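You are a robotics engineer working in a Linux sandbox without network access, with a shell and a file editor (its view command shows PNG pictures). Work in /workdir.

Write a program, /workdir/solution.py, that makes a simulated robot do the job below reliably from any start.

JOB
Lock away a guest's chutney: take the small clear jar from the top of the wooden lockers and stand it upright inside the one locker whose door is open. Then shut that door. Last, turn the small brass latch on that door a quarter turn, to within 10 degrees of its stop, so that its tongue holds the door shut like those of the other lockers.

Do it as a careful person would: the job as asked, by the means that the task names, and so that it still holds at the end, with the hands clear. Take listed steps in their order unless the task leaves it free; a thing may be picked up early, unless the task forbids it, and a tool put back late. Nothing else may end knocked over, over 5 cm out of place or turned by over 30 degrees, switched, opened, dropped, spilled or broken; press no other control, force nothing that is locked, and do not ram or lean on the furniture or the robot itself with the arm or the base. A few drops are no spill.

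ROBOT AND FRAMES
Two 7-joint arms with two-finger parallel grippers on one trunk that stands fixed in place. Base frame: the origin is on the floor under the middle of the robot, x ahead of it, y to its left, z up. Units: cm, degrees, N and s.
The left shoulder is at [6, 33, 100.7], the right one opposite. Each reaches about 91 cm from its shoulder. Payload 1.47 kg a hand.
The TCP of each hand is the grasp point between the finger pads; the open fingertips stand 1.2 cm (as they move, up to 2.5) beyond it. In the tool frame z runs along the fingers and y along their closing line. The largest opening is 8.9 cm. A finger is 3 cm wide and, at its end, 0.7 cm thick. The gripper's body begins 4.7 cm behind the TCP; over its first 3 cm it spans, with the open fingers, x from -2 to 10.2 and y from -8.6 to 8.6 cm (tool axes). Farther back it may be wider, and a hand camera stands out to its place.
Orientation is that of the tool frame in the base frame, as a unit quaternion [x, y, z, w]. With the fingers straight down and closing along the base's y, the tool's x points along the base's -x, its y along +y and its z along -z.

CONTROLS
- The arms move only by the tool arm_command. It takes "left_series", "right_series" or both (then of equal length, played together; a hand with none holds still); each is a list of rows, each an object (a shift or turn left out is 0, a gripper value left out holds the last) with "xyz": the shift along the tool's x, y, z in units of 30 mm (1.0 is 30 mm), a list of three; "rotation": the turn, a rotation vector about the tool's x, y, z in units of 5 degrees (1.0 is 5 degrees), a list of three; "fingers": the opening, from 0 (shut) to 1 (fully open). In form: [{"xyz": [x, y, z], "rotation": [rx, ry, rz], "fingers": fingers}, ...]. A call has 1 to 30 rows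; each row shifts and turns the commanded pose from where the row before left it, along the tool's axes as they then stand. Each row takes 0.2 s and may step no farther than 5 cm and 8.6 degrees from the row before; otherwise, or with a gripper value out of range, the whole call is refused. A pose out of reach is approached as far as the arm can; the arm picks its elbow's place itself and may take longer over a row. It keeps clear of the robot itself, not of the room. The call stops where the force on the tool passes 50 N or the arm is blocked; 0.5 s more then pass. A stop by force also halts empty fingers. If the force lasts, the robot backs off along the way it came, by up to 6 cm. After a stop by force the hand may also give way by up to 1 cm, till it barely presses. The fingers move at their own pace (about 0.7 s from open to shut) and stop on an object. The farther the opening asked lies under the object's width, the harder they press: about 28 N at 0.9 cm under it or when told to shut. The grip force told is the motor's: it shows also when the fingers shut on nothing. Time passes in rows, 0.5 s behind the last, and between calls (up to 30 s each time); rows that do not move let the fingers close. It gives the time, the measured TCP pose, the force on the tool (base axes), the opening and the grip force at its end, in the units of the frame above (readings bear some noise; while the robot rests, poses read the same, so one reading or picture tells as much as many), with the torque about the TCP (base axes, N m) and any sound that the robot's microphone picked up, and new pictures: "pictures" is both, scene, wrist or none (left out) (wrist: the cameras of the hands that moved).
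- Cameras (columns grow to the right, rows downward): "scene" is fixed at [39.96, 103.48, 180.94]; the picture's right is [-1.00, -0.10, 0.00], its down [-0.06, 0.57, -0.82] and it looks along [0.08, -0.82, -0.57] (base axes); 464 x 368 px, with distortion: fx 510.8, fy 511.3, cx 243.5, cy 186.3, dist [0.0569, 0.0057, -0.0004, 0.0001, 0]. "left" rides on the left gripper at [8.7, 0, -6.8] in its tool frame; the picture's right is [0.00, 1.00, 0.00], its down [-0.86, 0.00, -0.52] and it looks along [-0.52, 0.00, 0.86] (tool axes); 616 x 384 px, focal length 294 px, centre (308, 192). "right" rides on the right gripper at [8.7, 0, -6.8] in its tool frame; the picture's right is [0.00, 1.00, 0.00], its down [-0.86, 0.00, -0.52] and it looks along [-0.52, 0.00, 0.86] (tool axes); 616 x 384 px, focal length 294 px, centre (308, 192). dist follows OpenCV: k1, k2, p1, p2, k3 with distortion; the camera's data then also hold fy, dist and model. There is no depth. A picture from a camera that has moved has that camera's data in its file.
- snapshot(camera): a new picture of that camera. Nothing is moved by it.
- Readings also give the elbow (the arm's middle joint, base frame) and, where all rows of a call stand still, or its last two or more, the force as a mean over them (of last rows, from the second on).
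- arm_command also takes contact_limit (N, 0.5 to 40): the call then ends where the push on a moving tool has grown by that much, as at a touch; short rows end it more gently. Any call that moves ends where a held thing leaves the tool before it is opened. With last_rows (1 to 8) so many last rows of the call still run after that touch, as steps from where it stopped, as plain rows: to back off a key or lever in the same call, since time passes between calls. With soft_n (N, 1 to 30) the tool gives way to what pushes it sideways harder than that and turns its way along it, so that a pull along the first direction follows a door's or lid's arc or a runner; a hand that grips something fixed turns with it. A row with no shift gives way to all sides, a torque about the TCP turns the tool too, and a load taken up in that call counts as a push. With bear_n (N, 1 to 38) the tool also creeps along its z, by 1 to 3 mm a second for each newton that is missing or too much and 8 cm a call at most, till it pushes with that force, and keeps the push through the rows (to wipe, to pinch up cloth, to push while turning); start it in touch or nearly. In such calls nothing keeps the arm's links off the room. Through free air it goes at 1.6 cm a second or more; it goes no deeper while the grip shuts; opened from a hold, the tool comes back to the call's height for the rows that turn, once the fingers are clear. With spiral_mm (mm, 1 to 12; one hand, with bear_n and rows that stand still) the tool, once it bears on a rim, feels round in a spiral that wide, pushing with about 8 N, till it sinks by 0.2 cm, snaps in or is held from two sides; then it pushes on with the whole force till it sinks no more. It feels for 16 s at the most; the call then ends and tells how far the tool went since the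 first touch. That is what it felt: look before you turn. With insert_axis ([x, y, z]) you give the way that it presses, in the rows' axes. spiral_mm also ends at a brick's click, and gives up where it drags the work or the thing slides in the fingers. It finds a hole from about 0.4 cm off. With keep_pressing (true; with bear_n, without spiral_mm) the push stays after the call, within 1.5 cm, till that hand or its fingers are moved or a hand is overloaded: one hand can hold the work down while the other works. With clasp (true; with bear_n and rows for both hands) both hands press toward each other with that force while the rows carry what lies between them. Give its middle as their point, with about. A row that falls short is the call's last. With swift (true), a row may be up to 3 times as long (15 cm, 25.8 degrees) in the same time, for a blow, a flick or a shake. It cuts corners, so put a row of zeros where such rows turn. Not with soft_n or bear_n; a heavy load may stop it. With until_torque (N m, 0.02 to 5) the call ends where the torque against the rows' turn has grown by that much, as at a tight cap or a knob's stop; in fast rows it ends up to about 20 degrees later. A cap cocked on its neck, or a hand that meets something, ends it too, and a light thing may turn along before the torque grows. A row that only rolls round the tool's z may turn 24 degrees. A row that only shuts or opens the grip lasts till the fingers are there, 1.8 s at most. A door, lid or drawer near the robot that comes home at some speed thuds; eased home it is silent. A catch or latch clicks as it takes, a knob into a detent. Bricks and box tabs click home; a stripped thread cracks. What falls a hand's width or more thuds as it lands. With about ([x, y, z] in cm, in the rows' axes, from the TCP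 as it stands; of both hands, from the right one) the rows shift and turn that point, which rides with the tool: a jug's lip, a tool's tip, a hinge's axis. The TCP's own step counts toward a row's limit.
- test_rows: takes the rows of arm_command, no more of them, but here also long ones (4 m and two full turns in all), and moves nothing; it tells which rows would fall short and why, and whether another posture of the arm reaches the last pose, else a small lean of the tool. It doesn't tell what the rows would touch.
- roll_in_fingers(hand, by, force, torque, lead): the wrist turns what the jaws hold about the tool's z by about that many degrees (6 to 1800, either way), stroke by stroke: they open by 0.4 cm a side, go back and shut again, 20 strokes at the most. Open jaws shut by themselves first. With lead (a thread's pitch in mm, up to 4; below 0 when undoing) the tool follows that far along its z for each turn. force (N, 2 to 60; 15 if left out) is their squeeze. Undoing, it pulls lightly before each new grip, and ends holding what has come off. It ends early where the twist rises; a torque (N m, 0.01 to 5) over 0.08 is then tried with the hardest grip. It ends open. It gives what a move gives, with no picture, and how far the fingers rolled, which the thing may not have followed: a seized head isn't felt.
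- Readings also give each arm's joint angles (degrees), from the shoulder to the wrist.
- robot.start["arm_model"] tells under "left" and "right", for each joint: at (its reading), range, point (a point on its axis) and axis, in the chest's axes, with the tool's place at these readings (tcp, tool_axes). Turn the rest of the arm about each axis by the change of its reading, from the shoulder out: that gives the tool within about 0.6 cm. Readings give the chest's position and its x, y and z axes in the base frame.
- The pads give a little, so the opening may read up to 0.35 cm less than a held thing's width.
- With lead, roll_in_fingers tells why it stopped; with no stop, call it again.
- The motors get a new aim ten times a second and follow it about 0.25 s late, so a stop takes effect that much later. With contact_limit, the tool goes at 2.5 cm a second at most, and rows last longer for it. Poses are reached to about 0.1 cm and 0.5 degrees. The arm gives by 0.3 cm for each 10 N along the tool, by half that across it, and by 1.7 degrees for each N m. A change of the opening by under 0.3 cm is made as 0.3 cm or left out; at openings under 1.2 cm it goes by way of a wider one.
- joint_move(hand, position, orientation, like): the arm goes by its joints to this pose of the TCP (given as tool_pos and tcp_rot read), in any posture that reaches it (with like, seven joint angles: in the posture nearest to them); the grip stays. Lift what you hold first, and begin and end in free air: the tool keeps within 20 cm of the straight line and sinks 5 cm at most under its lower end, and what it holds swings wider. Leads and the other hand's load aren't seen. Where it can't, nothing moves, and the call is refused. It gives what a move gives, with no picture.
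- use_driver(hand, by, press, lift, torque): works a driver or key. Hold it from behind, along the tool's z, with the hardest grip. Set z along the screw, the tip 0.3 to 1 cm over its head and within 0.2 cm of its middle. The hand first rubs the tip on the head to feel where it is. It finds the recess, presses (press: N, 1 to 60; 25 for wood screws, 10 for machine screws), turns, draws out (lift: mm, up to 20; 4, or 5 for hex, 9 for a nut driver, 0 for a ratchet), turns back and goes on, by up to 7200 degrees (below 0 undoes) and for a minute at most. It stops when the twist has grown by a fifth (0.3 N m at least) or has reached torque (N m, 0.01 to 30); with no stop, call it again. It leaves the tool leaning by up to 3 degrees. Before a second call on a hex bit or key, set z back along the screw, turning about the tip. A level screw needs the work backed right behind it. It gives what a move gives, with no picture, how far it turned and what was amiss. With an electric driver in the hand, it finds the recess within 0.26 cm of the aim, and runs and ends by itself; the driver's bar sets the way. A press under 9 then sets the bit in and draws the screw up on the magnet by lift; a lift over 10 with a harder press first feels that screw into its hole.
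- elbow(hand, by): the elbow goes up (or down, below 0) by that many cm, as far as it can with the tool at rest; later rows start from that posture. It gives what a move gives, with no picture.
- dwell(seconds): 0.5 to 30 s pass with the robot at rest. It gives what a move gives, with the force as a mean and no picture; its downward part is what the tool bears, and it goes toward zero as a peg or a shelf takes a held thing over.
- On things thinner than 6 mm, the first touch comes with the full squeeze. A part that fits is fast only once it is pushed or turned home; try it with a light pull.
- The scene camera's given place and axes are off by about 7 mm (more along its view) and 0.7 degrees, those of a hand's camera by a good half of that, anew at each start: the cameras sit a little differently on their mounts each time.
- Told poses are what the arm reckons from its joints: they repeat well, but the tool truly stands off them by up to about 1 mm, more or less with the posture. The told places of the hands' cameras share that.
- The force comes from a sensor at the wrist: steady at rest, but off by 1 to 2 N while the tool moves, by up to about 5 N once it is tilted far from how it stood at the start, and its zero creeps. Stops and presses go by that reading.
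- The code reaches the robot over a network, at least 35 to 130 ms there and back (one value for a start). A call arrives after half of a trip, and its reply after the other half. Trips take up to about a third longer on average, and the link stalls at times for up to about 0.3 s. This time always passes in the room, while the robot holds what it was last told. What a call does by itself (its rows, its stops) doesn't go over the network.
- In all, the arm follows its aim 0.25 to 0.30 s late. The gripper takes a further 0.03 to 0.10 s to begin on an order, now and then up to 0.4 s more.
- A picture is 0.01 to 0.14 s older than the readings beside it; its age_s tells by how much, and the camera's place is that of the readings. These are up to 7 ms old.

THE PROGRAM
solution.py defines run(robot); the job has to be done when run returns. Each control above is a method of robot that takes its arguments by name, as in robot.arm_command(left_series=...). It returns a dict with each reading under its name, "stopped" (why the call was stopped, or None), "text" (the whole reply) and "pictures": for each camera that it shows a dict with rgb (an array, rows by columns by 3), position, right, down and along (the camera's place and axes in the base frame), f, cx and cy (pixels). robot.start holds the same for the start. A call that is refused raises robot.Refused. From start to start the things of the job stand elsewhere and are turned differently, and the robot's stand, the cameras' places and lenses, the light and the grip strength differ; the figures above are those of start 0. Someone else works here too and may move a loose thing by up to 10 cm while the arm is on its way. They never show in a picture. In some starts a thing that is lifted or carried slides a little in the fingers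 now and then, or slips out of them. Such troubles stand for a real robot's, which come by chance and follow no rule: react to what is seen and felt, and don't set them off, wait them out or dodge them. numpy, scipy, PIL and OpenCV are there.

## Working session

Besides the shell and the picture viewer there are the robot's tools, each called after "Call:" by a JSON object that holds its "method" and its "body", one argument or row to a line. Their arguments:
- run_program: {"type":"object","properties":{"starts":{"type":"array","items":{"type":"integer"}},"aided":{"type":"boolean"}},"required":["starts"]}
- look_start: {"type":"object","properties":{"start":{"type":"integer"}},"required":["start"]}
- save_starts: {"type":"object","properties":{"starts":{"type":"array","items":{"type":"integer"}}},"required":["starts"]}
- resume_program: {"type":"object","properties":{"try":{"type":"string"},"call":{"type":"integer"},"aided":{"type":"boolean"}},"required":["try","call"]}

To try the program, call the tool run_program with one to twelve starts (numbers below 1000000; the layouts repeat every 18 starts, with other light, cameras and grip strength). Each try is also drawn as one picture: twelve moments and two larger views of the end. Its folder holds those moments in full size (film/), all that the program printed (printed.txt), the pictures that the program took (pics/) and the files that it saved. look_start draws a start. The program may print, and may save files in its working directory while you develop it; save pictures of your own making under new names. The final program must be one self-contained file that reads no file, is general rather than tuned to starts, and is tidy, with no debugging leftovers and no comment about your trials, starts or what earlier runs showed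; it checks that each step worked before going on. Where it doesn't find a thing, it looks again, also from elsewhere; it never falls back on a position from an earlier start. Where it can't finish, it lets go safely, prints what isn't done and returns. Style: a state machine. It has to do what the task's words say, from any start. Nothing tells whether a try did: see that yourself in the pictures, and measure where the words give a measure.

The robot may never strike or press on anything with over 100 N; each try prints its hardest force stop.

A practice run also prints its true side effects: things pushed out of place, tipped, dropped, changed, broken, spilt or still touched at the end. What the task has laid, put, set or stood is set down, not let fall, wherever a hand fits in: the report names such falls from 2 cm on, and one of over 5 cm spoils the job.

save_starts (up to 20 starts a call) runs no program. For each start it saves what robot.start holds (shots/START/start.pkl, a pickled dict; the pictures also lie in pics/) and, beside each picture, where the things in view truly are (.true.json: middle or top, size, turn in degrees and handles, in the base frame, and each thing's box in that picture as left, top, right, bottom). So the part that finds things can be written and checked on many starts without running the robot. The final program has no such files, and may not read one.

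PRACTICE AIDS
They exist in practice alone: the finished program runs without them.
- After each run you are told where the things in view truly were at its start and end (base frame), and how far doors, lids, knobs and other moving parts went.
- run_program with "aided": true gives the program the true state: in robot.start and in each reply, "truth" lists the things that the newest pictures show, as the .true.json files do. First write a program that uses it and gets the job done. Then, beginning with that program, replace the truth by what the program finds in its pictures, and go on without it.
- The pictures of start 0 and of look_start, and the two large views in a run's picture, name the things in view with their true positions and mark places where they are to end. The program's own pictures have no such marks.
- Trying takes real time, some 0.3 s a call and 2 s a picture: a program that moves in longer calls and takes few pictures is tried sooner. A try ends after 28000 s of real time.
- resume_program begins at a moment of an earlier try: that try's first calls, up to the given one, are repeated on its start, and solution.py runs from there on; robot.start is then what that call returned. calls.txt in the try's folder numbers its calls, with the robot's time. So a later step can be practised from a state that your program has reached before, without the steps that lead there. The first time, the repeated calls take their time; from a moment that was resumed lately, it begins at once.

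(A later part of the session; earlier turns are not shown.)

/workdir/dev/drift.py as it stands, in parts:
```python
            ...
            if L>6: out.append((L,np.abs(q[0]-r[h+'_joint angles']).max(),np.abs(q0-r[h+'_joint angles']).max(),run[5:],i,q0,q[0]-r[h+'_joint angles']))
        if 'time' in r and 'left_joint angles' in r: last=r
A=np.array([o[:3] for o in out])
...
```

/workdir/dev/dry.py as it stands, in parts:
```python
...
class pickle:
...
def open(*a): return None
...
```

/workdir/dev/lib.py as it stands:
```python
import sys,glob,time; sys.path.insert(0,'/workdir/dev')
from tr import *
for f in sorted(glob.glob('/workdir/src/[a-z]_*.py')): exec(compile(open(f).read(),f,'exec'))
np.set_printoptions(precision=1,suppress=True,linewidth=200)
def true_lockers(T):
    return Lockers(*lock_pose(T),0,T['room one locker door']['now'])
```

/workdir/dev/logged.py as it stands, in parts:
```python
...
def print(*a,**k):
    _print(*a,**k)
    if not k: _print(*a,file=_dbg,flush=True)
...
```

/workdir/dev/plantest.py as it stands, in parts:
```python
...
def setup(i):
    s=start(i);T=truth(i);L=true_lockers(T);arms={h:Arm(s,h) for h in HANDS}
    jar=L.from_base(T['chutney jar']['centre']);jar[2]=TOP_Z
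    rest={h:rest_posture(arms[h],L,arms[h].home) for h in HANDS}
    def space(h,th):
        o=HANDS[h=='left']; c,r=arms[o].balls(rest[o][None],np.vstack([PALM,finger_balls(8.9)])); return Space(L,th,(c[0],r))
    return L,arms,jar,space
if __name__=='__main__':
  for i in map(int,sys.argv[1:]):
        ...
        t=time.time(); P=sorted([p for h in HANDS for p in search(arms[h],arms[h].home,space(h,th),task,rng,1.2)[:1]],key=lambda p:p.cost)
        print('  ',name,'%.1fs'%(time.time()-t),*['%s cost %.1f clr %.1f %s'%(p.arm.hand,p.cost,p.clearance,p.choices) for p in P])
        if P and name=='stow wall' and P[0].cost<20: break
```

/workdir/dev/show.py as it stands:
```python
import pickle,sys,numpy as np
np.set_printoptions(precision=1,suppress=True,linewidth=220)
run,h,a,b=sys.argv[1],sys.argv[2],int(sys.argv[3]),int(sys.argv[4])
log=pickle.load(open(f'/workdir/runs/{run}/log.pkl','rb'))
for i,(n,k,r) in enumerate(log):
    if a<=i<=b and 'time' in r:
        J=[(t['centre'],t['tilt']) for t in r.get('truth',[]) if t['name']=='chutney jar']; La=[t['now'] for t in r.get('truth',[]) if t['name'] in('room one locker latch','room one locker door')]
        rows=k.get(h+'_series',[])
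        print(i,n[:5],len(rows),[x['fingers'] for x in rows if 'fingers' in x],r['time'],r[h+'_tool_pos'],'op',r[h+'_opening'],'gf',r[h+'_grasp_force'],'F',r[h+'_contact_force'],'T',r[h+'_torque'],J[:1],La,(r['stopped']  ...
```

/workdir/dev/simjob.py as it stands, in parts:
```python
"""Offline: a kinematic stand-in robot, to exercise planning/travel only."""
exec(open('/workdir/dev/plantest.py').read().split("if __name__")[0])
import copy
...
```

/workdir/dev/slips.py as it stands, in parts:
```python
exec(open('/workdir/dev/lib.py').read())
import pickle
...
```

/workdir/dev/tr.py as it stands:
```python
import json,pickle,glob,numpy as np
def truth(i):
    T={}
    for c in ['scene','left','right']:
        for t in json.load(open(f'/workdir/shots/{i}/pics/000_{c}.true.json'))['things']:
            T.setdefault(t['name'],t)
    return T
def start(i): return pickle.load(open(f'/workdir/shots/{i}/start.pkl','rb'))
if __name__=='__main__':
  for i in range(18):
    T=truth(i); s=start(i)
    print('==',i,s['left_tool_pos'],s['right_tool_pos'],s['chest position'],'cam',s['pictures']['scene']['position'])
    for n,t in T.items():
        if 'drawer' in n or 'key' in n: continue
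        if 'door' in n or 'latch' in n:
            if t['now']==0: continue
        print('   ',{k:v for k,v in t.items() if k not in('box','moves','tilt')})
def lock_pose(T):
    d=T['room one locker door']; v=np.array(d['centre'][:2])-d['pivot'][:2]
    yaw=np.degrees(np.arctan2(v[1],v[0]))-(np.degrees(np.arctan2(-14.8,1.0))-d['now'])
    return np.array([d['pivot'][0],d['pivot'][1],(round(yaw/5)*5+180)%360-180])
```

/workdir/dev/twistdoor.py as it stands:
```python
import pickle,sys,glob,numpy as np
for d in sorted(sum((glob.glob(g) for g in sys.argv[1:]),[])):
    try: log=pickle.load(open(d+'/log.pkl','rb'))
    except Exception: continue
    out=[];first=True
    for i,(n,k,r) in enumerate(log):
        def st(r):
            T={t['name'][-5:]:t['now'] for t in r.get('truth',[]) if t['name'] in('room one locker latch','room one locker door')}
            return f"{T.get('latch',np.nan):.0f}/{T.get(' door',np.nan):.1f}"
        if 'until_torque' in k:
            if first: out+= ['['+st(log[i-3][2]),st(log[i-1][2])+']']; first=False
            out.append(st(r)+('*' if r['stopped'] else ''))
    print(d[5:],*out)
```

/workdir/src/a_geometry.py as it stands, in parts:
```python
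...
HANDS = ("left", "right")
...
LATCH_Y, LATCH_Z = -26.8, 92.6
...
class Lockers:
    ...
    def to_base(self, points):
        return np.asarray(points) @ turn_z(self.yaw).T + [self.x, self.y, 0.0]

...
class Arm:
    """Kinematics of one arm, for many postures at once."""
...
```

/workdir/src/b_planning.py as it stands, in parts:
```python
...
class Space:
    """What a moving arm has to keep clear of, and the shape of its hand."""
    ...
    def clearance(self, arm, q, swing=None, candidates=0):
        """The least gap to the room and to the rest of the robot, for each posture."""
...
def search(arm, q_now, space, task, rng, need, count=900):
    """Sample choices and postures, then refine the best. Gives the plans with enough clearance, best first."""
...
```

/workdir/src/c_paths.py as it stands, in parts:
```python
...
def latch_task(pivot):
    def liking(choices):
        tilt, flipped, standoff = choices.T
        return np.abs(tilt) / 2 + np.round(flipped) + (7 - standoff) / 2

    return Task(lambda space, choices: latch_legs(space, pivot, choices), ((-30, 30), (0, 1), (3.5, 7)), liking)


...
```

Call:
{"method": "run_program", "body": {
  "starts": [27,39,16,33],
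  "aided": true
}}

```text
start 27: the program ran to its end; ended at 178 s after 122 calls; force stops 0; side effects: none; picture: runs/017_start27/film.png
truly, at the start (base frame, cm): chutney jar middle [70.1, 21.3, 110.5], turned 159.0 degrees; room one locker top [71.8, 38.0, 73.6], turned 0.0 degrees; room one locker door middle [42.5, 50.7, 88.8], turned to 85.0 degrees (shut 0.0, open 95.0); room one locker latch middle [30.5, 50.3, 92.3], turned to 90.0 degrees (shut 0.0, open 90.0); room three locker latch middle [57.6, -34.1, 92.6], turned to 0.0 degrees (shut 0.0, open 90.0); room six drawer middle [74.1, -20.9, 123.0], slid to 0.0 (shut 0.0, open 8.9); room four drawer middle [74.1, -20.9, 131.7], slid to 0.0 (shut 0.0, open 8.9)
truly, at the end (base frame, cm): chutney jar middle [71.3, 37.0, 78.5], turned -163.0 degrees; room one locker top [71.8, 38.0, 73.6], turned 0.0 degrees; room one locker door middle [58.2, 38.2, 88.8], turned to 0.0 degrees (shut 0.0, open 95.0); room one locker latch middle [57.6, 25.9, 92.6], turned to 0.0 degrees (shut 0.0, open 90.0); room two drawer middle [74.1, -20.9, 140.4], slid to 0.0 (shut 0.0, open 8.9); room four drawer middle [74.1, -20.9, 131.7], slid to 0.0 (shut 0.0, open 8.9)
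truly, parts that move: room one locker door turns from 0 (shut) to 95 (open) degrees: 85 at the start, -0 to 85 on the way, 0 at the end; room one locker latch turns from 0 (shut) to 90 (open) degrees: 90 at the start, -0 to 90 on the way, 0 at the end; room three locker latch turns from 0 (shut) to 90 (open) degrees: 0 at the start, 0 to 0 on the way, 0 at the end; room six drawer slides from 0 (shut) to 89 (open) mm: 0 at the start, 0 to 0 on the way, 0 at the end; room four drawer slides from 0 (shut) to 89 (open) mm: 0 at the start, 0 to 0 on the way, 0 at the end; room two drawer slides from 0 (shut) to 89 (open) mm: 0 at the start, 0 to 0 on the way, 0 at the end; room three drawer slides from 0 (shut) to 89 (open) mm: 0 at the start, 0 to 0 on the way, 0 at the end; room five drawer slides from 0 (shut) to 89 (open) mm: 0 at the start, 0 to 0 on the way, 0 at the end
Done: the jar is locked away.

start 39: the program ran to its end; ended at 186 s after 130 calls; force stops 0; side effects: none; picture: runs/017_start39/film.png
truly, at the start (base frame, cm): chutney jar middle [62.5, -30.7, 110.5], turned 1.0 degrees; room one locker top [77.6, -16.8, 73.6], turned -45.0 degrees; room one locker door middle [65.9, 12.9, 88.8], turned to 85.0 degrees (shut 0.0, open 95.0); room one locker latch middle [57.2, 21.1, 92.3], turned to 90.0 degrees (shut 0.0, open 90.0); room six drawer middle [37.6, -60.1, 123.0], slid to 0.0 (shut 0.0, open 8.9); room four drawer middle [37.6, -60.1, 131.7], slid to 0.0 (shut 0.0, open 8.9); room eight drawer middle [37.6, -60.1, 114.3], slid to 0.0 (shut 0.0, open 8.9); room eight key middle [39.6, -62.1, 113.4], turned -135.0 degrees; room five drawer middle [51.9, -45.8, 123.0], slid to 0.0 (shut 0.0, open 8.9); room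 three drawer middle [51.9, -45.8, 131.7], slid to 0.0 (shut 0.0, open 8.9); room seven drawer middle [51.9, -45.8, 114.3], slid to 0.0 (shut 0.0, open 8.9); room one drawer middle [51.9, -45.8, 140.4], slid to 0.0 (shut 0.0, open 8.9); room seven key middle [53.9, -47.8, 113.4], turned -135.0 degrees; room three locker latch middle [16.6, -57.7, 92.6], turned to 0.0 degrees (shut 0.0, open 90.0); room three locker door middle [25.7, -49.5, 88.8], turned to 0.0 degrees (shut 0.0, open 95.0); room two locker latch middle [37.8, -36.5, 92.6], turned to 0.0 degrees (shut 0.0, open 90.0)
truly, at the end (base frame, cm): chutney jar middle [76.0, -15.5, 78.5], turned 14.0 degrees; room one locker top [77.6, -16.8, 73.6], turned -45.0 degrees; room one locker door middle [68.1, -7.1, 88.8], turned to 0.0 degrees (shut 0.0, open 95.0); room one locker latch middle [59.0, -15.3, 92.6], turned to 0.0 degrees (shut 0.0, open 90.0); room two drawer middle [37.6, -60.1, 140.4], slid to -0.0 (shut 0.0, open 8.9); room four drawer middle [37.6, -60.1, 131.7], slid to 0.0 (shut 0.0, open 8.9); room six drawer middle [37.6, -60.1, 123.0], slid to 0.0 (shut 0.0, open 8.9); room four key middle [39.6, -62.1, 130.8], turned -135.0 degrees; room eight drawer middle [37.6, -60.1, 114.3], slid to 0.0 (shut 0.0, open 8.9); room one drawer middle [51.9, -45.8, 140.4], slid to 0.0 (shut 0.0, open 8.9); room three drawer middle [51.9, -45.8, 131.7], slid to 0.0 (shut 0.0, open 8.9)
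truly, parts that move: room one locker door turns from 0 (shut) to 95 (open) degrees: 85 at the start, -0 to 85 on the way, 0 at the end; room one locker latch turns from 0 (shut) to 90 (open) degrees: 90 at the start, -0 to 90 on the way, 0 at the end; room six drawer slides from 0 (shut) to 89 (open) mm: 0 at the start, 0 to 0 on the way, 0 at the end; room four drawer slides from 0 (shut) to 89 (open) mm: 0 at the start, 0 to 0 on the way, 0 at the end; room eight drawer slides from 0 (shut) to 89 (open) mm: 0 at the start, 0 to 0 on the way, 0 at the end; room five drawer slides from 0 (shut) to 89 (open) mm: 0 at the start, 0 to 0 on the way, 0 at the end; room three drawer slides from 0 (shut) to 89 (open) mm: 0 at the start, 0 to 0 on the way, 0 at the end; room seven drawer slides from 0 (shut) to 89 (open) mm: 0 at the start, 0 to 0 on the way, 0 at the end
Done: the jar is locked away.

start 16: the program ran to its end; ended at 97 s after 82 calls; force stops 0; side effects: none; picture: runs/017_start16/film.png
truly, at the start (base frame, cm): chutney jar middle [74.0, -0.2, 110.5], turned 152.0 degrees; room one locker top [71.8, 3.0, 73.6], turned 0.0 degrees; room one locker door middle [42.5, 15.7, 88.8], turned to 85.0 degrees (shut 0.0, open 95.0); room one locker latch middle [30.5, 15.3, 92.3], turned to 90.0 degrees (shut 0.0, open 90.0); jackfruit tin middle [68.5, 9.0, 111.1], turned 0.0 degrees; room two locker door middle [58.2, -26.8, 88.8], turned to 0.0 degrees (shut 0.0, open 95.0); room five drawer middle [74.1, -35.7, 123.0], slid to 0.0 (shut 0.0, open 8.9); room three drawer middle [74.1, -35.7, 131.7], slid to 0.0 (shut 0.0, open 8.9); room seven drawer middle [74.1, -35.7, 114.3], slid to 0.0 (shut 0.0, open 8.9)
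truly, at the end (base frame, cm): chutney jar middle [77.7, 8.6, 110.6], turned 164.0 degrees; room one locker door middle [42.5, 15.7, 88.8], turned to 85.0 degrees (shut 0.0, open 95.0); room one locker latch middle [30.5, 15.3, 92.3], turned to 90.0 degrees (shut 0.0, open 90.0); jackfruit tin middle [68.5, 9.0, 111.1], turned 0.0 degrees
truly, parts that move: room one locker door turns from 0 (shut) to 95 (open) degrees: 85 at the start, 85 to 85 on the way, 85 at the end; room one locker latch turns from 0 (shut) to 90 (open) degrees: 90 at the start, 90 to 90 on the way, 90 at the end; room two locker door turns from 0 (shut) to 95 (open) degrees: 0 at the start, 0 to 0 on the way, 0 at the end; room five drawer slides from 0 (shut) to 89 (open) mm: 0 at the start, 0 to 0 on the way, 0 at the end; room three drawer slides from 0 (shut) to 89 (open) mm: 0 at the start, 0 to 0 on the way, 0 at the end; room seven drawer slides from 0 (shut) to 89 (open) mm: 0 at the start, 0 to 0 on the way, 0 at the end; room one drawer slides from 0 (shut) to 89 (open) mm: 0 at the start, 0 to 0 on the way, 0 at the end; room two locker latch turns from 0 (shut) to 90 (open) degrees: 0 at the start, 0 to 0 on the way, 0 at the end
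Setback in trying to carry the jar: it has slid down 2.8 cm in the fingers.
Setback in trying to take the jar: it is 5.5 cm from where it was.
Setback in trying to carry the jar: the left hand ended 0.8 cm short (stopped in row 1 (left hand): the held thing left the tool; the commanded pose is now the measured one).
Setback in drawing back: the left hand ended 11.9 cm short (stopped in row 3 (left hand): the held thing left the tool; the commanded pose is now the measured one).
Not done: the jar is not in the locker; the door is not shut; the latch is not turned.

start 33: the program ran to its end; ended at 95 s after 67 calls; force stops 0; side effects: none; picture: runs/017_start33/film.png
truly, at the start (base frame, cm): chutney jar middle [69.6, 21.5, 110.5], turned 92.0 degrees; room one locker top [66.8, 43.0, 73.6], turned 0.0 degrees; room one locker door middle [37.5, 55.7, 88.8], turned to 85.0 degrees (shut 0.0, open 95.0); room one locker latch middle [25.5, 55.3, 92.3], turned to 90.0 degrees (shut 0.0, open 90.0); room five drawer middle [69.1, 4.3, 123.0], slid to 0.0 (shut 0.0, open 8.9); room two locker latch middle [52.6, 0.9, 92.6], turned to 0.0 degrees (shut 0.0, open 90.0); room three drawer middle [69.1, 4.3, 131.7], slid to 0.0 (shut 0.0, open 8.9); room seven drawer middle [69.1, 4.3, 114.3], slid to 0.0 (shut 0.0, open 8.9); room one drawer middle [69.1, 4.3, 140.4], slid to 0.0 (shut 0.0, open 8.9); room six drawer middle [69.1, -15.9, 123.0], slid to 0.0 (shut 0.0, open 8.9); room four drawer middle [69.1, -15.9, 131.7], slid to 0.0 (shut 0.0, open 8.9); room eight drawer middle [69.1, -15.9, 114.3], slid to 0.0 (shut 0.0, open 8.9); room two locker door middle [53.2, 13.2, 88.8], turned to 0.0 degrees (shut 0.0, open 95.0); room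 two drawer middle [69.1, -15.9, 140.4], slid to 0.0 (shut 0.0, open 8.9); room three locker door middle [53.2, -16.8, 88.8], turned to 0.0 degrees (shut 0.0, open 95.0)
truly, at the end (base frame, cm): room one locker door middle [53.2, 43.2, 88.8], turned to -0.0 degrees (shut 0.0, open 95.0); room one locker latch middle [52.6, 31.2, 92.3], turned to 90.0 degrees (shut 0.0, open 90.0); room two locker door middle [53.2, 13.2, 88.8], turned to 0.0 degrees (shut 0.0, open 95.0); room two locker latch middle [52.6, 0.9, 92.6], turned to 0.0 degrees (shut 0.0, open 90.0); jackfruit tin middle [66.8, 36.0, 111.1], turned 0.0 degrees; room four locker latch middle [52.6, 30.9, 60.6], turned to 0.0 degrees (shut 0.0, open 90.0); room five locker door middle [53.2, 13.2, 56.8], turned to 0.0 degrees (shut 0.0, open 95.0); room seven drawer middle [69.1, 4.3, 114.3], slid to 0.0 (shut 0.0, open 8.9); room four locker door middle [53.2, 43.2, 56.8], turned to 0.0 degrees (shut 0.0, open 95.0); room two drawer middle [69.1, -15.9, 140.4], slid to 0.0 (shut 0.0, open 8.9); room four drawer middle [69.1, -15.9, 131.7], slid to 0.0 (shut 0.0, open 8.9); room three locker door middle [53.2, -16.8, 88.8], turned to 0.0 degrees (shut 0.0, open 95.0); room six drawer middle [69.1, -15.9, 123.0], slid to 0.0 (shut 0.0, open 8.9); room five drawer middle [69.1, 4.3, 123.0], slid to 0.0 (shut 0.0, open 8.9)
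truly, parts that move: room one locker door turns from 0 (shut) to 95 (open) degrees: 85 at the start, -0 to 85 on the way, -0 at the end; room one locker latch turns from 0 (shut) to 90 (open) degrees: 90 at the start, 90 to 90 on the way, 90 at the end; room five drawer slides from 0 (shut) to 89 (open) mm: 0 at the start, 0 to 0 on the way, 0 at the end; room two locker latch turns from 0 (shut) to 90 (open) degrees: 0 at the start, 0 to 0 on the way, 0 at the end; room three drawer slides from 0 (shut) to 89 (open) mm: 0 at the start, 0 to 0 on the way, 0 at the end; room seven drawer slides from 0 (shut) to 89 (open) mm: 0 at the start, 0 to 0 on the way, 0 at the end; room one drawer slides from 0 (shut) to 89 (open) mm: 0 at the start, 0 to 0 on the way, 0 at the end; room six drawer slides from 0 (shut) to 89 (open) mm: 0 at the start, 0 to 0 on the way, 0 at the end
Setback in trying to turn the latch: the hand finds no way out.
Setback in drawing back: the hand finds no way out.
Not done: the latch is not turned.
```

```bash
cd /workdir; cat runs/017_start16/dbg.txt | cut -c1-200; python3 dev/show.py 017_start16 left 60 90 | cut -c1-260
```

```text
== survey call 1 t 0.0
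Lockers at (57.2, 18.0), turned 0.0; door 1 is open by 85.
== seek call 1 t 0.0
Jar upright at [ 16.8 -18.3] on the lockers.
== fetch call 1 t 0.0
   plan right [50.34 25.3   6.93 15.25 -0.56  0.99 -0.84  0.88] [ 37.96   1.21 -24.48  98.8   61.87  38.25 -73.  ] 7.0 2.2
   route left 6.0 2 [10.06 10.54 10.54]
   route right 6.0 3 [12.51  3.19 -1.3 ]
== carry call 26 t 33.0
   hold [ 16.24 -18.42 112.63] [-0.18  0.   -2.8 ] 0.8 6.12
Setback in trying to carry the jar: it has slid down 2.8 cm in the fingers.
   hold [ 16.24 -18.42 112.63] [-0.18  0.   -2.79] 0.84 6.12
   hold [ 16.24 -18.42 112.63] [-0.18  0.   -2.79] 0.84 6.12
   STOPPED 31 arm_command stopped in row 4 (right hand): the force on the tool changed by as much as was asked; the commanded pose now l 36.8
   hold [ 16.23 -18.41 112.55] [-0.18  0.   -2.79] 0.8 6.12
== seek call 38 t 45.3
Jar upright at [ 16.5 -17.9] on the lockers.
== fetch call 40 t 45.3
   plan right [56.29 27.   11.01 12.49 -0.39  2.66 -0.17  0.78] [ 43.05   6.36 -35.21  92.08  64.39  50.2  -76.13] 6.5 2.2
   route right 6.0 2 [ 3.62  3.05 -1.44]
Setback in trying to take the jar: it is 5.5 cm from where it was.
== seek call 50 t 60.3
Jar upright at [20.4 -9.3] on the lockers.
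== fetch call 52 t 60.3
   plan left [-34.99  47.78   0.05   8.5  -36.47   0.71] [-117.52  -35.51   94.14   67.28   66.8    75.67  -45.19] 15.9 1.2
   route right 6.0 3 [ 4.07 11.51 11.51]
   route left 6.0 2 [10.8   3.28  0.74]
== carry call 79 t 93.0
   STOPPED 79 arm_command stopped in row 1 (left hand): the held thing left the tool; the commanded pose is now the measured one 95.0
Setback in trying to carry the jar: the left hand ended 0.8 cm short (stopped in row 1 (left hand): the held thing left the tool; the commanded pose is now the measured one).
   STOPPED 82 arm_command stopped in row 3 (left hand): the held thing left the tool; the commanded pose is now the measured one 96.9
Setback in drawing back: the left hand ended 11.9 cm short (stopped in row 3 (left hand): the held thing left the tool; the commanded pose is now the measured one).
Not done: the jar is not in the locker; the door is not shut; the latch is not turned.
60 joint 0 [] 78.4 [35.57, 50.03, 143.0] op 7.2 gf 0.1 F [-0.3, 1.1, -0.1] T [-0.15, -0.05, -0.08] [([77.7, 8.3, 110.5], 0)] [85.0, 90.0] 
61 joint 0 [] 79.5 [46.86, 41.86, 141.26] op 7.2 gf 0.0 F [-0.2, 1.7, 0.1] T [-0.24, -0.03, -0.12] [([77.7, 8.3, 110.5], 0)] [85.0, 90.0] 
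62 joint 0 [] 80.7 [56.16, 32.58, 137.7] op 7.2 gf 0.0 F [-0.8, 1.1, 0.1] T [-0.15, -0.1, -0.11] [([77.7, 8.3, 110.5], 0)] [85.0, 90.0] 
63 joint 0 [] 81.8 [63.37, 22.98, 132.88] op 7.2 gf 0.1 F [-1.1, 1.0, 0.3] T [-0.13, -0.12, -0.07] [([77.7, 8.3, 110.5], 0)] [85.0, 90.0] 
64 joint 0 [] 83.0 [68.41, 14.18, 127.52] op 7.2 gf 0.1 F [-1.2, 0.6, 0.1] T [-0.08, -0.13, 0.02] [([77.7, 8.3, 110.5], 0)] [85.0, 90.0] 
65 arm_c 2 [] 84.2 [70.09, 13.95, 125.15] op 7.2 gf 0.1 F [-1.2, 0.6, 0.0] T [-0.06, -0.14, 0.0] [([77.7, 8.3, 110.5], 0)] [85.0, 90.0] 
68 arm_c 2 [] 85.5 [71.18, 12.75, 123.52] op 7.2 gf 0.1 F [-1.2, 0.6, 0.1] T [-0.05, -0.13, 0.01] [([77.7, 8.3, 110.5], 0)] [85.0, 90.0] 
70 arm_c 1 [] 87.3 [72.4, 11.87, 122.1] op 7.2 gf 0.1 F [-1.1, 0.7, -0.1] T [-0.09, -0.13, 0.0] [([77.7, 8.3, 110.5], 0)] [85.0, 90.0] 
72 arm_c 2 [] 88.5 [73.89, 10.94, 119.91] op 7.2 gf 0.1 F [-1.0, 0.6, 0.2] T [-0.06, -0.11, 0.0] [([77.7, 8.3, 110.5], 0)] [85.0, 90.0] 
74 arm_c 2 [] 89.7 [75.66, 9.74, 117.62] op 7.2 gf 0.1 F [-1.1, 0.7, 0.2] T [-0.07, -0.1, 0.01] [([77.7, 8.3, 110.5], 0)] [85.0, 90.0] 
76 arm_c 2 [] 91.0 [77.21, 8.41, 115.37] op 7.2 gf 0.0 F [-1.0, 1.0, 0.1] T [-0.12, -0.12, -0.04] [([77.7, 8.3, 110.5], 0)] [85.0, 90.0] 
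78 arm_c 4 [0.0] 93.0 [77.21, 8.44, 115.37] op 5.2 gf 22.7 F [-1.1, 0.8, 0.2] T [-0.08, -0.11, 0.0] [([77.6, 8.1, 110.5], 0)] [85.0, 90.0] 
79 arm_c 1 [] 95.0 [77.16, 8.6, 119.23] op 0.0 gf 17.3 F [-0.6, 1.2, 2.1] T [-0.05, -0.12, -0.01] [([77.2, 7.3, 111.0], 16)] [85.0, 90.0] stopped in row 1 (left hand): the held thing left the tool; 
82 arm_c 11 [] 96.9 [75.23, 9.94, 121.64] op 0.0 gf 12.7 F [-1.0, 0.7, -0.3] T [-0.1, -0.13, -0.02] [([77.4, 8.7, 110.7], 5)] [85.0, 90.0] stopped in row 3 (left hand): the held thing left the tool; 
```

```bash
cd /workdir; cat runs/017_start33/dbg.txt | cut -c1-200; python3 dev/show.py 017_start33 left 55 70 | cut -c1-200; python3 dev/twistdoor.py 'runs/017*'
```

```text
== survey call 1 t 0.0
Lockers at (52.1, 58.1), turned -0.0; door 1 is open by 85.
== seek call 1 t 0.0
Jar upright at [ 17.3 -36.7] on the lockers.
== fetch call 1 t 0.0
   plan left [-51.69  48.    -4.92  10.69  -0.74   5.41   0.42   0.91] [  3.17   4.31 -12.64  82.33  38.51  73.86 -65.44] 20.6 1.2
   route right 6.0 2 [4.41 6.76 6.76]
   route left 6.0 3 [ 7.62  3.06 -0.78]
== carry call 23 t 25.9
   hold [ 17.08 -36.24 114.81] [-0.07 -0.07 -0.11] 0.97 6.21
   hold [ 15.16 -33.82 120.28] [-0.09 -0.12 -0.11] 0.74 6.21
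   hold [ -6.98 -24.55 120.44] [-0.03 -0.12 -0.23] 0.66 6.16
   hold [ -7.14 -14.72  84.71] [-0.01 -0.19 -0.23] 0.66 6.16
   hold [ 10.33 -15.5   82.89] [-0.04 -0.13 -0.19] 0.63 6.16
== set_down call 33 t 35.1
   hold [ 10.33 -15.5   82.89] [-0.05 -0.12 -0.2 ] 0.57 6.16
   STOPPED 34 arm_command stopped in row 14 (left hand): the force on the tool changed by as much as was asked; the commanded pose now l 38.9
   hold [ 10.31 -15.47  79.99] [-0.02 -0.09 -0.2 ] 0.66 6.16
== seek call 41 t 44.2
Jar upright at [ 10.8 -15.6] in the locker.
== shut call 41 t 44.2
   plan left [ 20.02   8.28 -24.44  13.49  25.89 -30.64] [ -79.14   38.84    5.45   72.8    39.07  134.33 -108.86] 3.8 3.9
   route left 6.0 4 [4.76 2.99 2.99]
   STOPPED 51 arm_command stopped in row 11 (left hand): the force on the tool changed by as much as was asked; the commanded pose now l 75.9
   short -0.12
== latch call 53 t 77.7
   plan left [-9.48  0.17  4.31] [ 88.66 102.47 -46.59 168.1   53.68 -82.14  92.94] 17.4 2.5
   route left 6.0 7 [ 2.75 -1.88 -3.58]
   REFUSED joint_move it found no way there; nothing moved
Setback in trying to turn the latch: the hand finds no way out.
Setback in drawing back: the hand finds no way out.
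Not done: the latch is not turned.
55 joint 0 [] 83.6 [39.52, 49.49, 90.62] op 0.0 gf 21.1 F [-0.1, 0.2, -0.4] T [-0.05, -0.08, -0.02] [([62.9, 42.5, 78.5], 0)] [-0.0, 90.0] 
56 joint 0 [] 84.8 [35.71, 43.93, 77.88] op 0.0 gf 21.1 F [0.4, -0.3, -0.3] T [0.04, 0.02, 0.0] [([62.9, 42.5, 78.5], 0)] [-0.0, 90.0] 
57 joint 0 [] 86.0 [30.18, 43.68, 71.47] op 0.0 gf 21.7 F [0.7, 0.2, -0.2] T [-0.01, 0.09, 0.02] [([62.9, 42.5, 78.5], 0)] [-0.0, 90.0] 
58 joint 0 [] 87.3 [31.01, 43.65, 70.02] op 0.0 gf 20.6 F [0.8, 0.4, 0.3] T [-0.07, 0.1, 0.03] [([62.9, 42.5, 78.5], 0)] [-0.0, 90.0] 
59 joint 0 [] 88.5 [32.63, 43.38, 69.26] op 0.0 gf 20.7 F [0.5, 0.6, -0.2] T [-0.06, 0.06, 0.03] [([62.9, 42.5, 78.5], 0)] [-0.0, 90.0] 
60 joint 0 [] 89.7 [35.21, 42.4, 69.02] op 0.0 gf 20.4 F [0.6, 0.5, 0.2] T [-0.08, 0.06, 0.04] [([62.9, 42.5, 78.5], 0)] [-0.0, 90.0] 
61 joint 0 [] 90.9 [39.12, 36.74, 73.41] op 0.0 gf 21.0 F [0.3, 0.1, 0.2] T [-0.02, 0.03, 0.01] [([62.9, 42.5, 78.5], 0)] [-0.0, 90.0] 
62 joint 0 [] 92.0 [40.59, 26.3, 78.2] op 0.0 gf 20.9 F [-0.4, 0.1, 0.5] T [-0.02, 0.02, -0.04] [([62.9, 42.5, 78.5], 0)] [-0.0, 90.0] 
63 arm_c 4 [] 93.3 [41.77, 23.93, 80.15] op 0.0 gf 20.8 F [-0.3, -0.2, 0.4] T [-0.01, 0.02, 0.03] [([62.9, 42.5, 78.5], 0)] [-0.0, 90.0] 
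64 joint 0 [] 94.6 [45.63, 24.3, 91.53] op 0.0 gf 21.2 F [0.0, 0.1, -0.1] T [-0.02, -0.06, -0.02] [([62.9, 42.5, 78.5], 0)] [-0.0, 90.0] 
017_start16
017_start27 [90/-0.0 90/0.4] 76/0.0 62/-0.0 48/-0.0 34/-0.0 20/-0.0 6/-0.0 1/-0.0 -0/0.0*
017_start33
017_start39 [90/-0.0 90/0.3] 76/0.0 62/-0.0 48/-0.0 34/-0.0 20/-0.0 6/-0.0 1/-0.0 -0/0.0*
```

View /workdir/runs/017_start16/film.png

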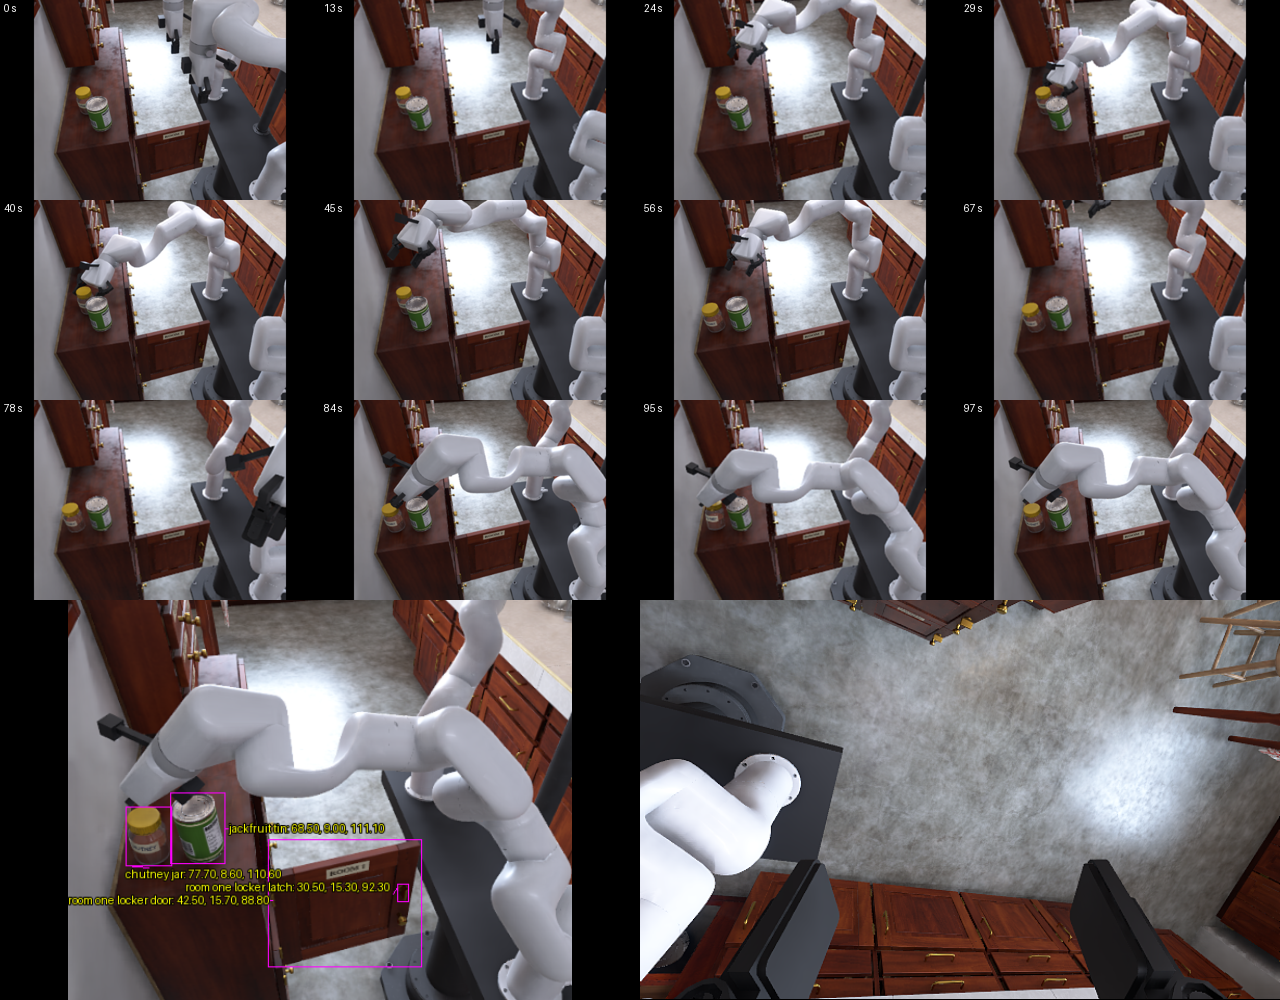

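View /workdir/runs/017_start33/film.png

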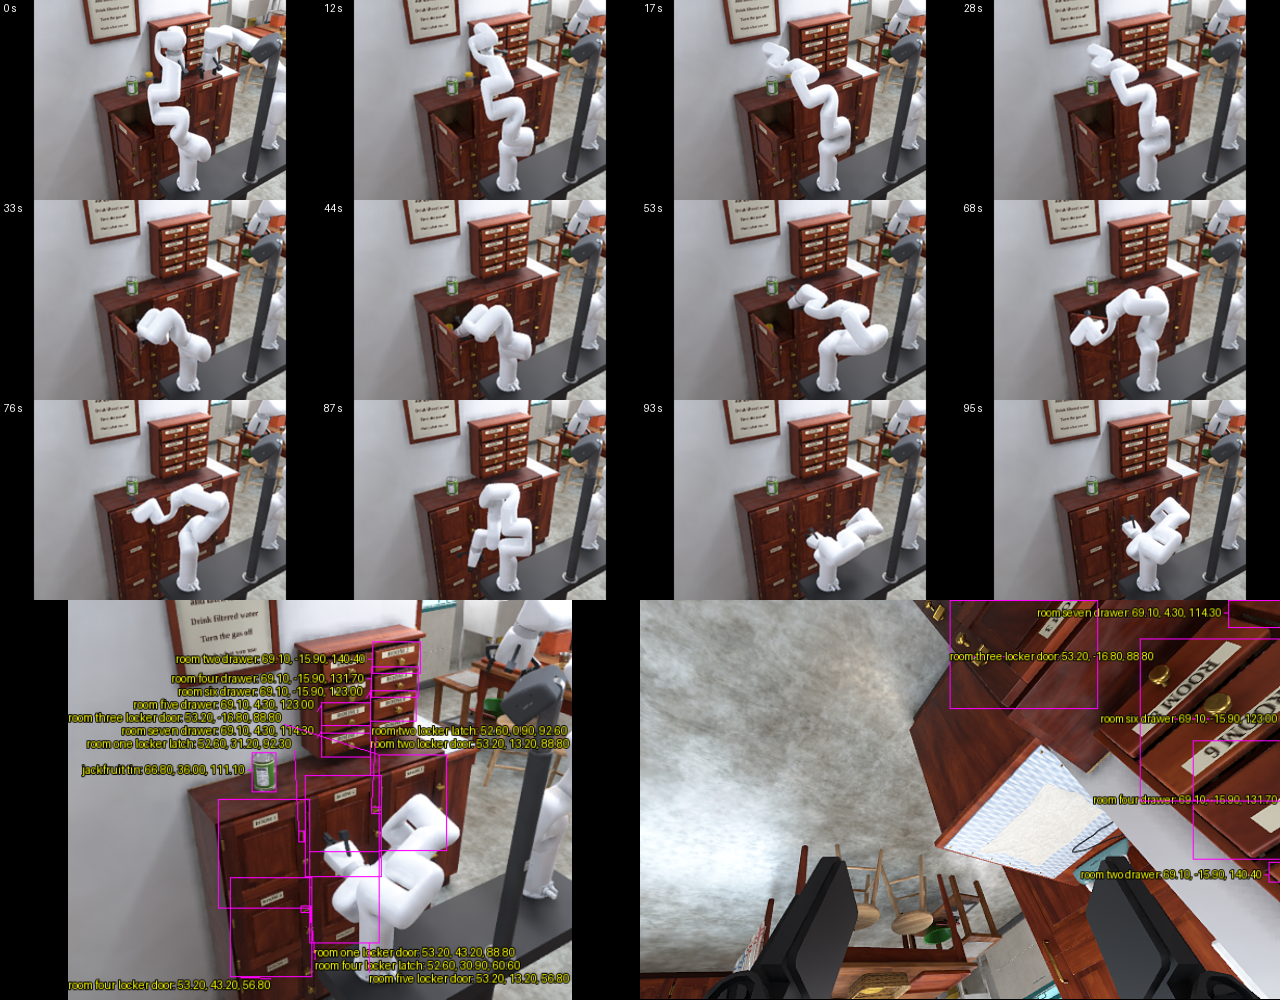

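```bash
cd /workdir; python3 - <<'P'
exec(open('/workdir/dev/lib.py').read())
import pickle
log=pickle.load(open('runs/017_start33/log.pkl','rb'))
arm=Arm(log[0][2],'left'); print(arm.range.T)
L=replace(true_lockers({t['name']:t for t in log[0][2]['truth']}),swing=0.)
for i in range(52,len(log)):
    n,k,r=log[i]
    if 'left_joint angles' in r:
        q=np.array(r['left_joint angles']); print(i,n,q,np.array(k.get('like',[]))-q if 'like' in k else '', Space(L,opening=0).clearance(arm,q[None]))
P
for r in runs/01[3-7]_start{8,26,44,15,33,51}; do [ -f $r/dbg.txt ] && { echo $r; sed -n '/== latch/,$p' $r/dbg.txt | cut -c1-170; }; done
```

```text
[[-175. -116. -175.   -3. -175.  -95. -175.]
 [ 175.  118.  175.  181.  175.  178.  175.]]
52 arm_command [-62.7 -51.2  17.4 161.7  82.8  73.2 -75.5]  [5.1]
53 joint_move [-56.2 -48.1   4.3 161.9  83.5  61.4 -71.7] [ 0.2 -0.2  0.   0.1  0.3 -0.4 -0.1] [5.8]
54 joint_move [-47.6 -45.4 -10.2 162.3  84.2  48.  -68.3] [-1.7 -0.   1.5  0.1  0.6  0.8  0.1] [5.6]
55 joint_move [-25.5 -26.7 -13.4 163.8  80.1  31.3 -53.7] [-0.5  0.1  0.5 -0.   0.2  0.2  0. ] [5.]
56 joint_move [ -2.7  -7.7 -17.1 165.1  76.8  14.2 -40.1] [-0.1 -0.1  0.   0.  -1.   0.1  0.9] [4.5]
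57 joint_move [ 18.5  10.6 -19.7 167.   69.1  -3.4 -22.8] [ 1.9  0.4 -1.5 -0.5  2.3  0.5 -2. ] [3.9]
58 joint_move [ 31.5  21.6 -22.6 164.2  67.6  -8.9   0.4] [ 0.2 -0.1 -0.  -0.2  1.8  0.4 -1.7] [4.6]
59 joint_move [ 43.1  32.  -24.6 161.9  65.4 -14.   23.8] [-0.1  0.1  0.5 -0.4  2.  -0.2 -1.7] [4.9]
60 joint_move [ 53.8  42.7 -25.1 158.5  67.  -19.7  43.9] [ 0.5 -0.  -0.4  0.5 -1.6 -0.1  1.7] [5.1]
61 joint_move [ 73.   51.3 -25.7 162.3  62.6 -37.4  58.9] [ 1.6  0.6 -1.  -0.1  0.   1.4  0.6] [2.2]
62 joint_move [ 93.   60.1 -26.8 165.   60.8 -53.4  71.4] [ 1.9  1.  -1.1  0.4 -0.9  1.1  2. ] [0.4]
63 arm_command [ 94.5  75.3 -28.2 163.1  58.4 -68.5  75.5]  [-0.1]
64 joint_move [ 76.9  69.3 -38.9 160.8  52.9 -94.   55.2] [25.  21.3 -6.9  4.1  4.5 24.4 20.4] [1.5]
runs/015_start26
== latch call 60 t 86.1
   plan right [-4.37  0.11  4.4 ] [  34.17   76.67   65.1    88.37 -157.73  115.81  114.34] 12.9 2.2
   REFUSED joint_move it found no way there; nothing moved
   REFUSED joint_move it found no way there; nothing moved
   REFUSED joint_move it found no way there; nothing moved
   strayed
   STOPPED 102 arm_command stopped in row 3 (right hand): the torque grew by the amount asked; the commanded pose is now the measured one 147.1
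== clear call 106 t 150.3
Done: the jar is locked away.
runs/015_start33
== latch call 138 t 161.0
   plan left [-9.64  0.17  4.27] [ 88.01 101.9  -46.53 167.89  53.92 -82.76  92.28] 17.5 2.4
   STOPPED 169 arm_command stopped in row 4 (left hand): the torque grew by the amount asked; the commanded pose is now the measured one 204.4
== clear call 173 t 207.6
   strayed
Done: the jar is locked away.
runs/017_start33
== latch call 53 t 77.7
   plan left [-9.48  0.17  4.31] [ 88.66 102.47 -46.59 168.1   53.68 -82.14  92.94] 17.4 2.5
   route left 6.0 7 [ 2.75 -1.88 -3.58]
   REFUSED joint_move it found no way there; nothing moved
Setback in trying to turn the latch: the hand finds no way out.
Setback in drawing back: the hand finds no way out.
Not done: the latch is not turned.
```

```bash
cd /workdir; cat > dev/latchplans.py <<'P'
exec(open('/workdir/dev/plantest.py').read().split("if __name__")[0])
for i in map(int,sys.argv[2:]):
    L,arms,jar,space=setup(i); 
    t=latch_task(np.array([LATCH_Y,LATCH_Z])); m=float(sys.argv[1]); t=replace(t,bounds=((-m,m),*t.bounds[1:]))
    print('==',i,L.to_base([0,LATCH_Y,LATCH_Z]))
    for h in HANDS:
        sp=replace(space(h,()),lockers=replace(L,swing=0.)); P=[]
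        for k in range(5): P+=search(arms[h],arms[h].home,sp,t,rng,.5)[:1]
        for p in sorted(P,key=lambda p:p.cost): print('  ',h,'cost %.1f clr %.1f'%(p.cost,p.clearance),p.choices,p.q)
P
export OMP_NUM_THREADS=1; python3 dev/latchplans.py 30 15 8 9 & python3 dev/latchplans.py 50 15 8 > /tmp/l50.txt; wait; cat /tmp/l50.txt
```

```text
== 15 [52.2 31.2 92.6]
   left cost 17.8 clr 3.0 [-16.6   0.    4.9] [ 102.9   56.9  -49.2  170.  -117.7   83.9 -134.1]
   left cost 17.8 clr 3.0 [-17.    0.4   4.9] [ 104.1   59.1  -48.9  169.4 -116.2   82.4 -133.1]
   left cost 17.9 clr 3.0 [-16.7   0.    5. ] [ 102.6   56.7  -48.7  170.  -117.4   84.4 -134.2]
   left cost 18.4 clr 2.5 [-8.5  0.6  4.5] [ 88.1 101.1 -47.2 169.1  52.  -83.4 -87.3]
   left cost 18.5 clr 2.9 [-16.4   0.3   5. ] [  98.9   52.3  -48.1  170.7 -119.8   88.6 -136.5]
   right cost 20.8 clr 2.2 [-19.4   0.1   4.2] [  54.    81.4   44.3   61.9 -156.5  110.2  119.8]
   right cost 20.8 clr 2.2 [-19.4   0.7   4.1] [  53.8   81.6   44.8   62.  -157.1  110.3  -60.5]
   right cost 20.9 clr 2.1 [-19.2   0.1   4. ] [  53.5   81.6   45.1   62.1 -157.2  110.1  119.4]
   right cost 21.0 clr 2.1 [-19.    0.9   4.4] [  53.    82.2   46.7   62.6 -158.7  111.   -61.3]
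   right cost 21.4 clr 1.9 [-18.3   0.2   3.9] [  52.6   81.5   46.6   62.8 -157.8  110.1  118.7]
== 8 [52.2 26.2 92.6]
   left cost 15.2 clr 2.6 [-7.2  0.2  4.4] [ 96.7  87.7 -46.4 168.9  52.6 -76.8  78. ]
   left cost 15.3 clr 2.7 [-9.4  0.2  4.5] [ 92.6  86.3 -43.8 166.4  56.9 -80.5  74.5]
   left cost 15.4 clr 3.2 [-0.1  0.4  5.2] [ 142.3   47.5  -95.5  174.1 -141.6   49.7 -150.8]
   left cost 15.4 clr 3.2 [-0.6  1.   5.1] [ 140.7   50.5  -92.   173.6 -140.5   48.7   32.2]
   left cost 15.8 clr 3.2 [-0.6  0.9  5.1] [ 141.8   46.2  -95.1  174.3 -140.8   51.4   28.2]
   right cost 10.0 clr 2.7 [-3.1  0.5  4.6] [  34.5   74.6   64.2   89.  -154.1  115.   115.6]
   right cost 10.1 clr 2.6 [-2.6  0.1  4.5] [  35.1   72.9   62.8   88.8 -151.4  113.9  116.8]
   right cost 10.2 clr 2.7 [-3.3  0.9  4.6] [  34.7   74.4   63.9   88.9 -153.9  115.   -64.1]
   right cost 10.2 clr 2.7 [-2.9  0.4  4.7] [  33.7   76.2   66.1   89.2 -156.5  115.8  114.2]
   right cost 10.2 clr 2.8 [-4.   0.3  4.7] [  35.6   73.5   62.2   88.7 -152.8  114.8  117. ]
== 9 [57.2 26.2 92.6]
   left cost 8.9 clr 3.5 [-3.   0.2  5.5] [ 120.4   30.1  -88.1  168.2 -148.    67.9 -160.1]
   left cost 8.9 clr 3.5 [-4.1  0.   5.6] [ 117.9   32.4  -83.8  168.1 -145.8   69.1 -157.9]
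   left cost 9.0 clr 3.5 [-3.8  0.3  5.6] [ 118.3   28.7  -85.8  168.4 -147.3   70.4 -160.9]
   left cost 9.1 clr 3.5 [-3.8  0.2  5.7] [ 118.7   26.7  -86.8  168.9 -147.7   71.5 -162.4]
   left cost 9.2 clr 3.4 [-2.6  0.4  5.3] [ 120.5   31.2  -88.6  167.7 -148.5   66.4 -159.4]
   right cost 6.6 clr 3.4 [0.  0.4 5.8] [  35.4   68.1   57.5   85.3 -143.9  105.1  118.9]
   right cost 6.8 clr 3.4 [-0.1  0.9  6.2] [  38.    64.9   53.    85.2 -139.2  103.4  -58.6]
   right cost 6.8 clr 3.5 [-0.8  0.   6.3] [  32.7   73.2   63.5   86.2 -151.8  109.1  115.2]
   right cost 6.8 clr 3.4 [-0.1  0.8  5.7] [  41.1   61.8   47.2   84.2 -134.2   99.9  -56.2]
   right cost 6.9 clr 3.4 [-0.   0.6  5.4] [  43.7   59.5   42.4   83.5 -130.3   97.1  -54.6]
== 15 [52.2 31.2 92.6]
   left cost 18.0 clr 2.9 [-16.5   0.3   4.8] [ 104.8   58.7  -50.1  169.7 -117.5   81.6 -133.2]
   left cost 18.1 clr 2.3 [-9.4  0.1  4.2] [ 89.9 103.5 -46.6 168.3  53.5 -80.9  94. ]
   left cost 18.2 clr 2.3 [-10.2   0.9   4.2] [ 89.5 103.4 -45.8 167.5  55.3 -80.9 -87. ]
   left cost 19.0 clr 2.1 [-8.7  0.2  3.9] [ 91.2 105.  -47.7 168.8  51.5 -79.5  95.9]
   left cost 19.3 clr 2.1 [-0.1  0.8  4. ] [  60.3  -67.6 -102.2  176.2  154.6   59.3  -62.7]
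   right cost 20.8 clr 2.2 [-19.3   1.    4.3] [  53.4   81.9   45.7   62.3 -157.9  110.7  -60.9]
   right cost 20.9 clr 2.2 [-19.   0.   4.] [  52.9   82.    46.4   62.3 -158.5  110.4  118.7]
   right cost 21.0 clr 2.1 [-19.7   0.7   4. ] [  54.9   80.8   42.3   61.5 -154.5  109.6  -59.3]
   right cost 21.2 clr 2.1 [-19.4   0.6   3.9] [  54.1   81.2   43.7   61.7 -156.   109.8  -60. ]
   right cost 21.2 clr 1.9 [-18.5   0.    4.3] [  52.9   81.7   46.5   62.8 -157.9  110.5  118.8]
== 8 [52.2 26.2 92.6]
   left cost 15.3 clr 3.2 [-0.3  1.   5.2] [ 141.6   51.   -92.7  173.8 -140.7   47.8   32.3]
   left cost 15.3 clr 3.2 [-0.9  0.3  5.2] [ 140.8   49.9  -91.7  173.8 -139.8   49.5 -148.4]
   left cost 15.4 clr 2.6 [-9.1  0.1  4.4] [ 94.   87.3 -44.4 166.7  56.4 -79.   75.7]
   left cost 16.0 clr 2.0 [0. 1. 5.] [ 140.4   56.8  -89.6  172.5 -142.    43.7   38.2]
   left cost 16.8 clr 2.4 [-0.5  0.7  4.3] [ 137.7   51.9  -90.5  172.1 -142.3   48.3   34.4]
   right cost 10.1 clr 2.6 [-2.8  0.4  4.7] [  34.3   74.9   64.9   89.2 -154.5  115.3  115.2]
   right cost 10.2 clr 2.6 [-2.7  0.7  4.6] [  34.6   74.    63.9   89.  -153.   114.5  -64. ]
   right cost 10.4 clr 2.7 [-3.2  0.4  4.6] [  33.3   77.2   66.8   89.2 -158.   116.1  113.4]
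   right cost 10.4 clr 2.6 [-3.1  1.   4.7] [  34.2   75.4   65.1   89.2 -155.3  115.6  -65.1]
   right cost 10.4 clr 2.6 [-2.5  1.   4.5] [  33.7   75.5   65.6   89.1 -155.2  115.1  -65.4]
```

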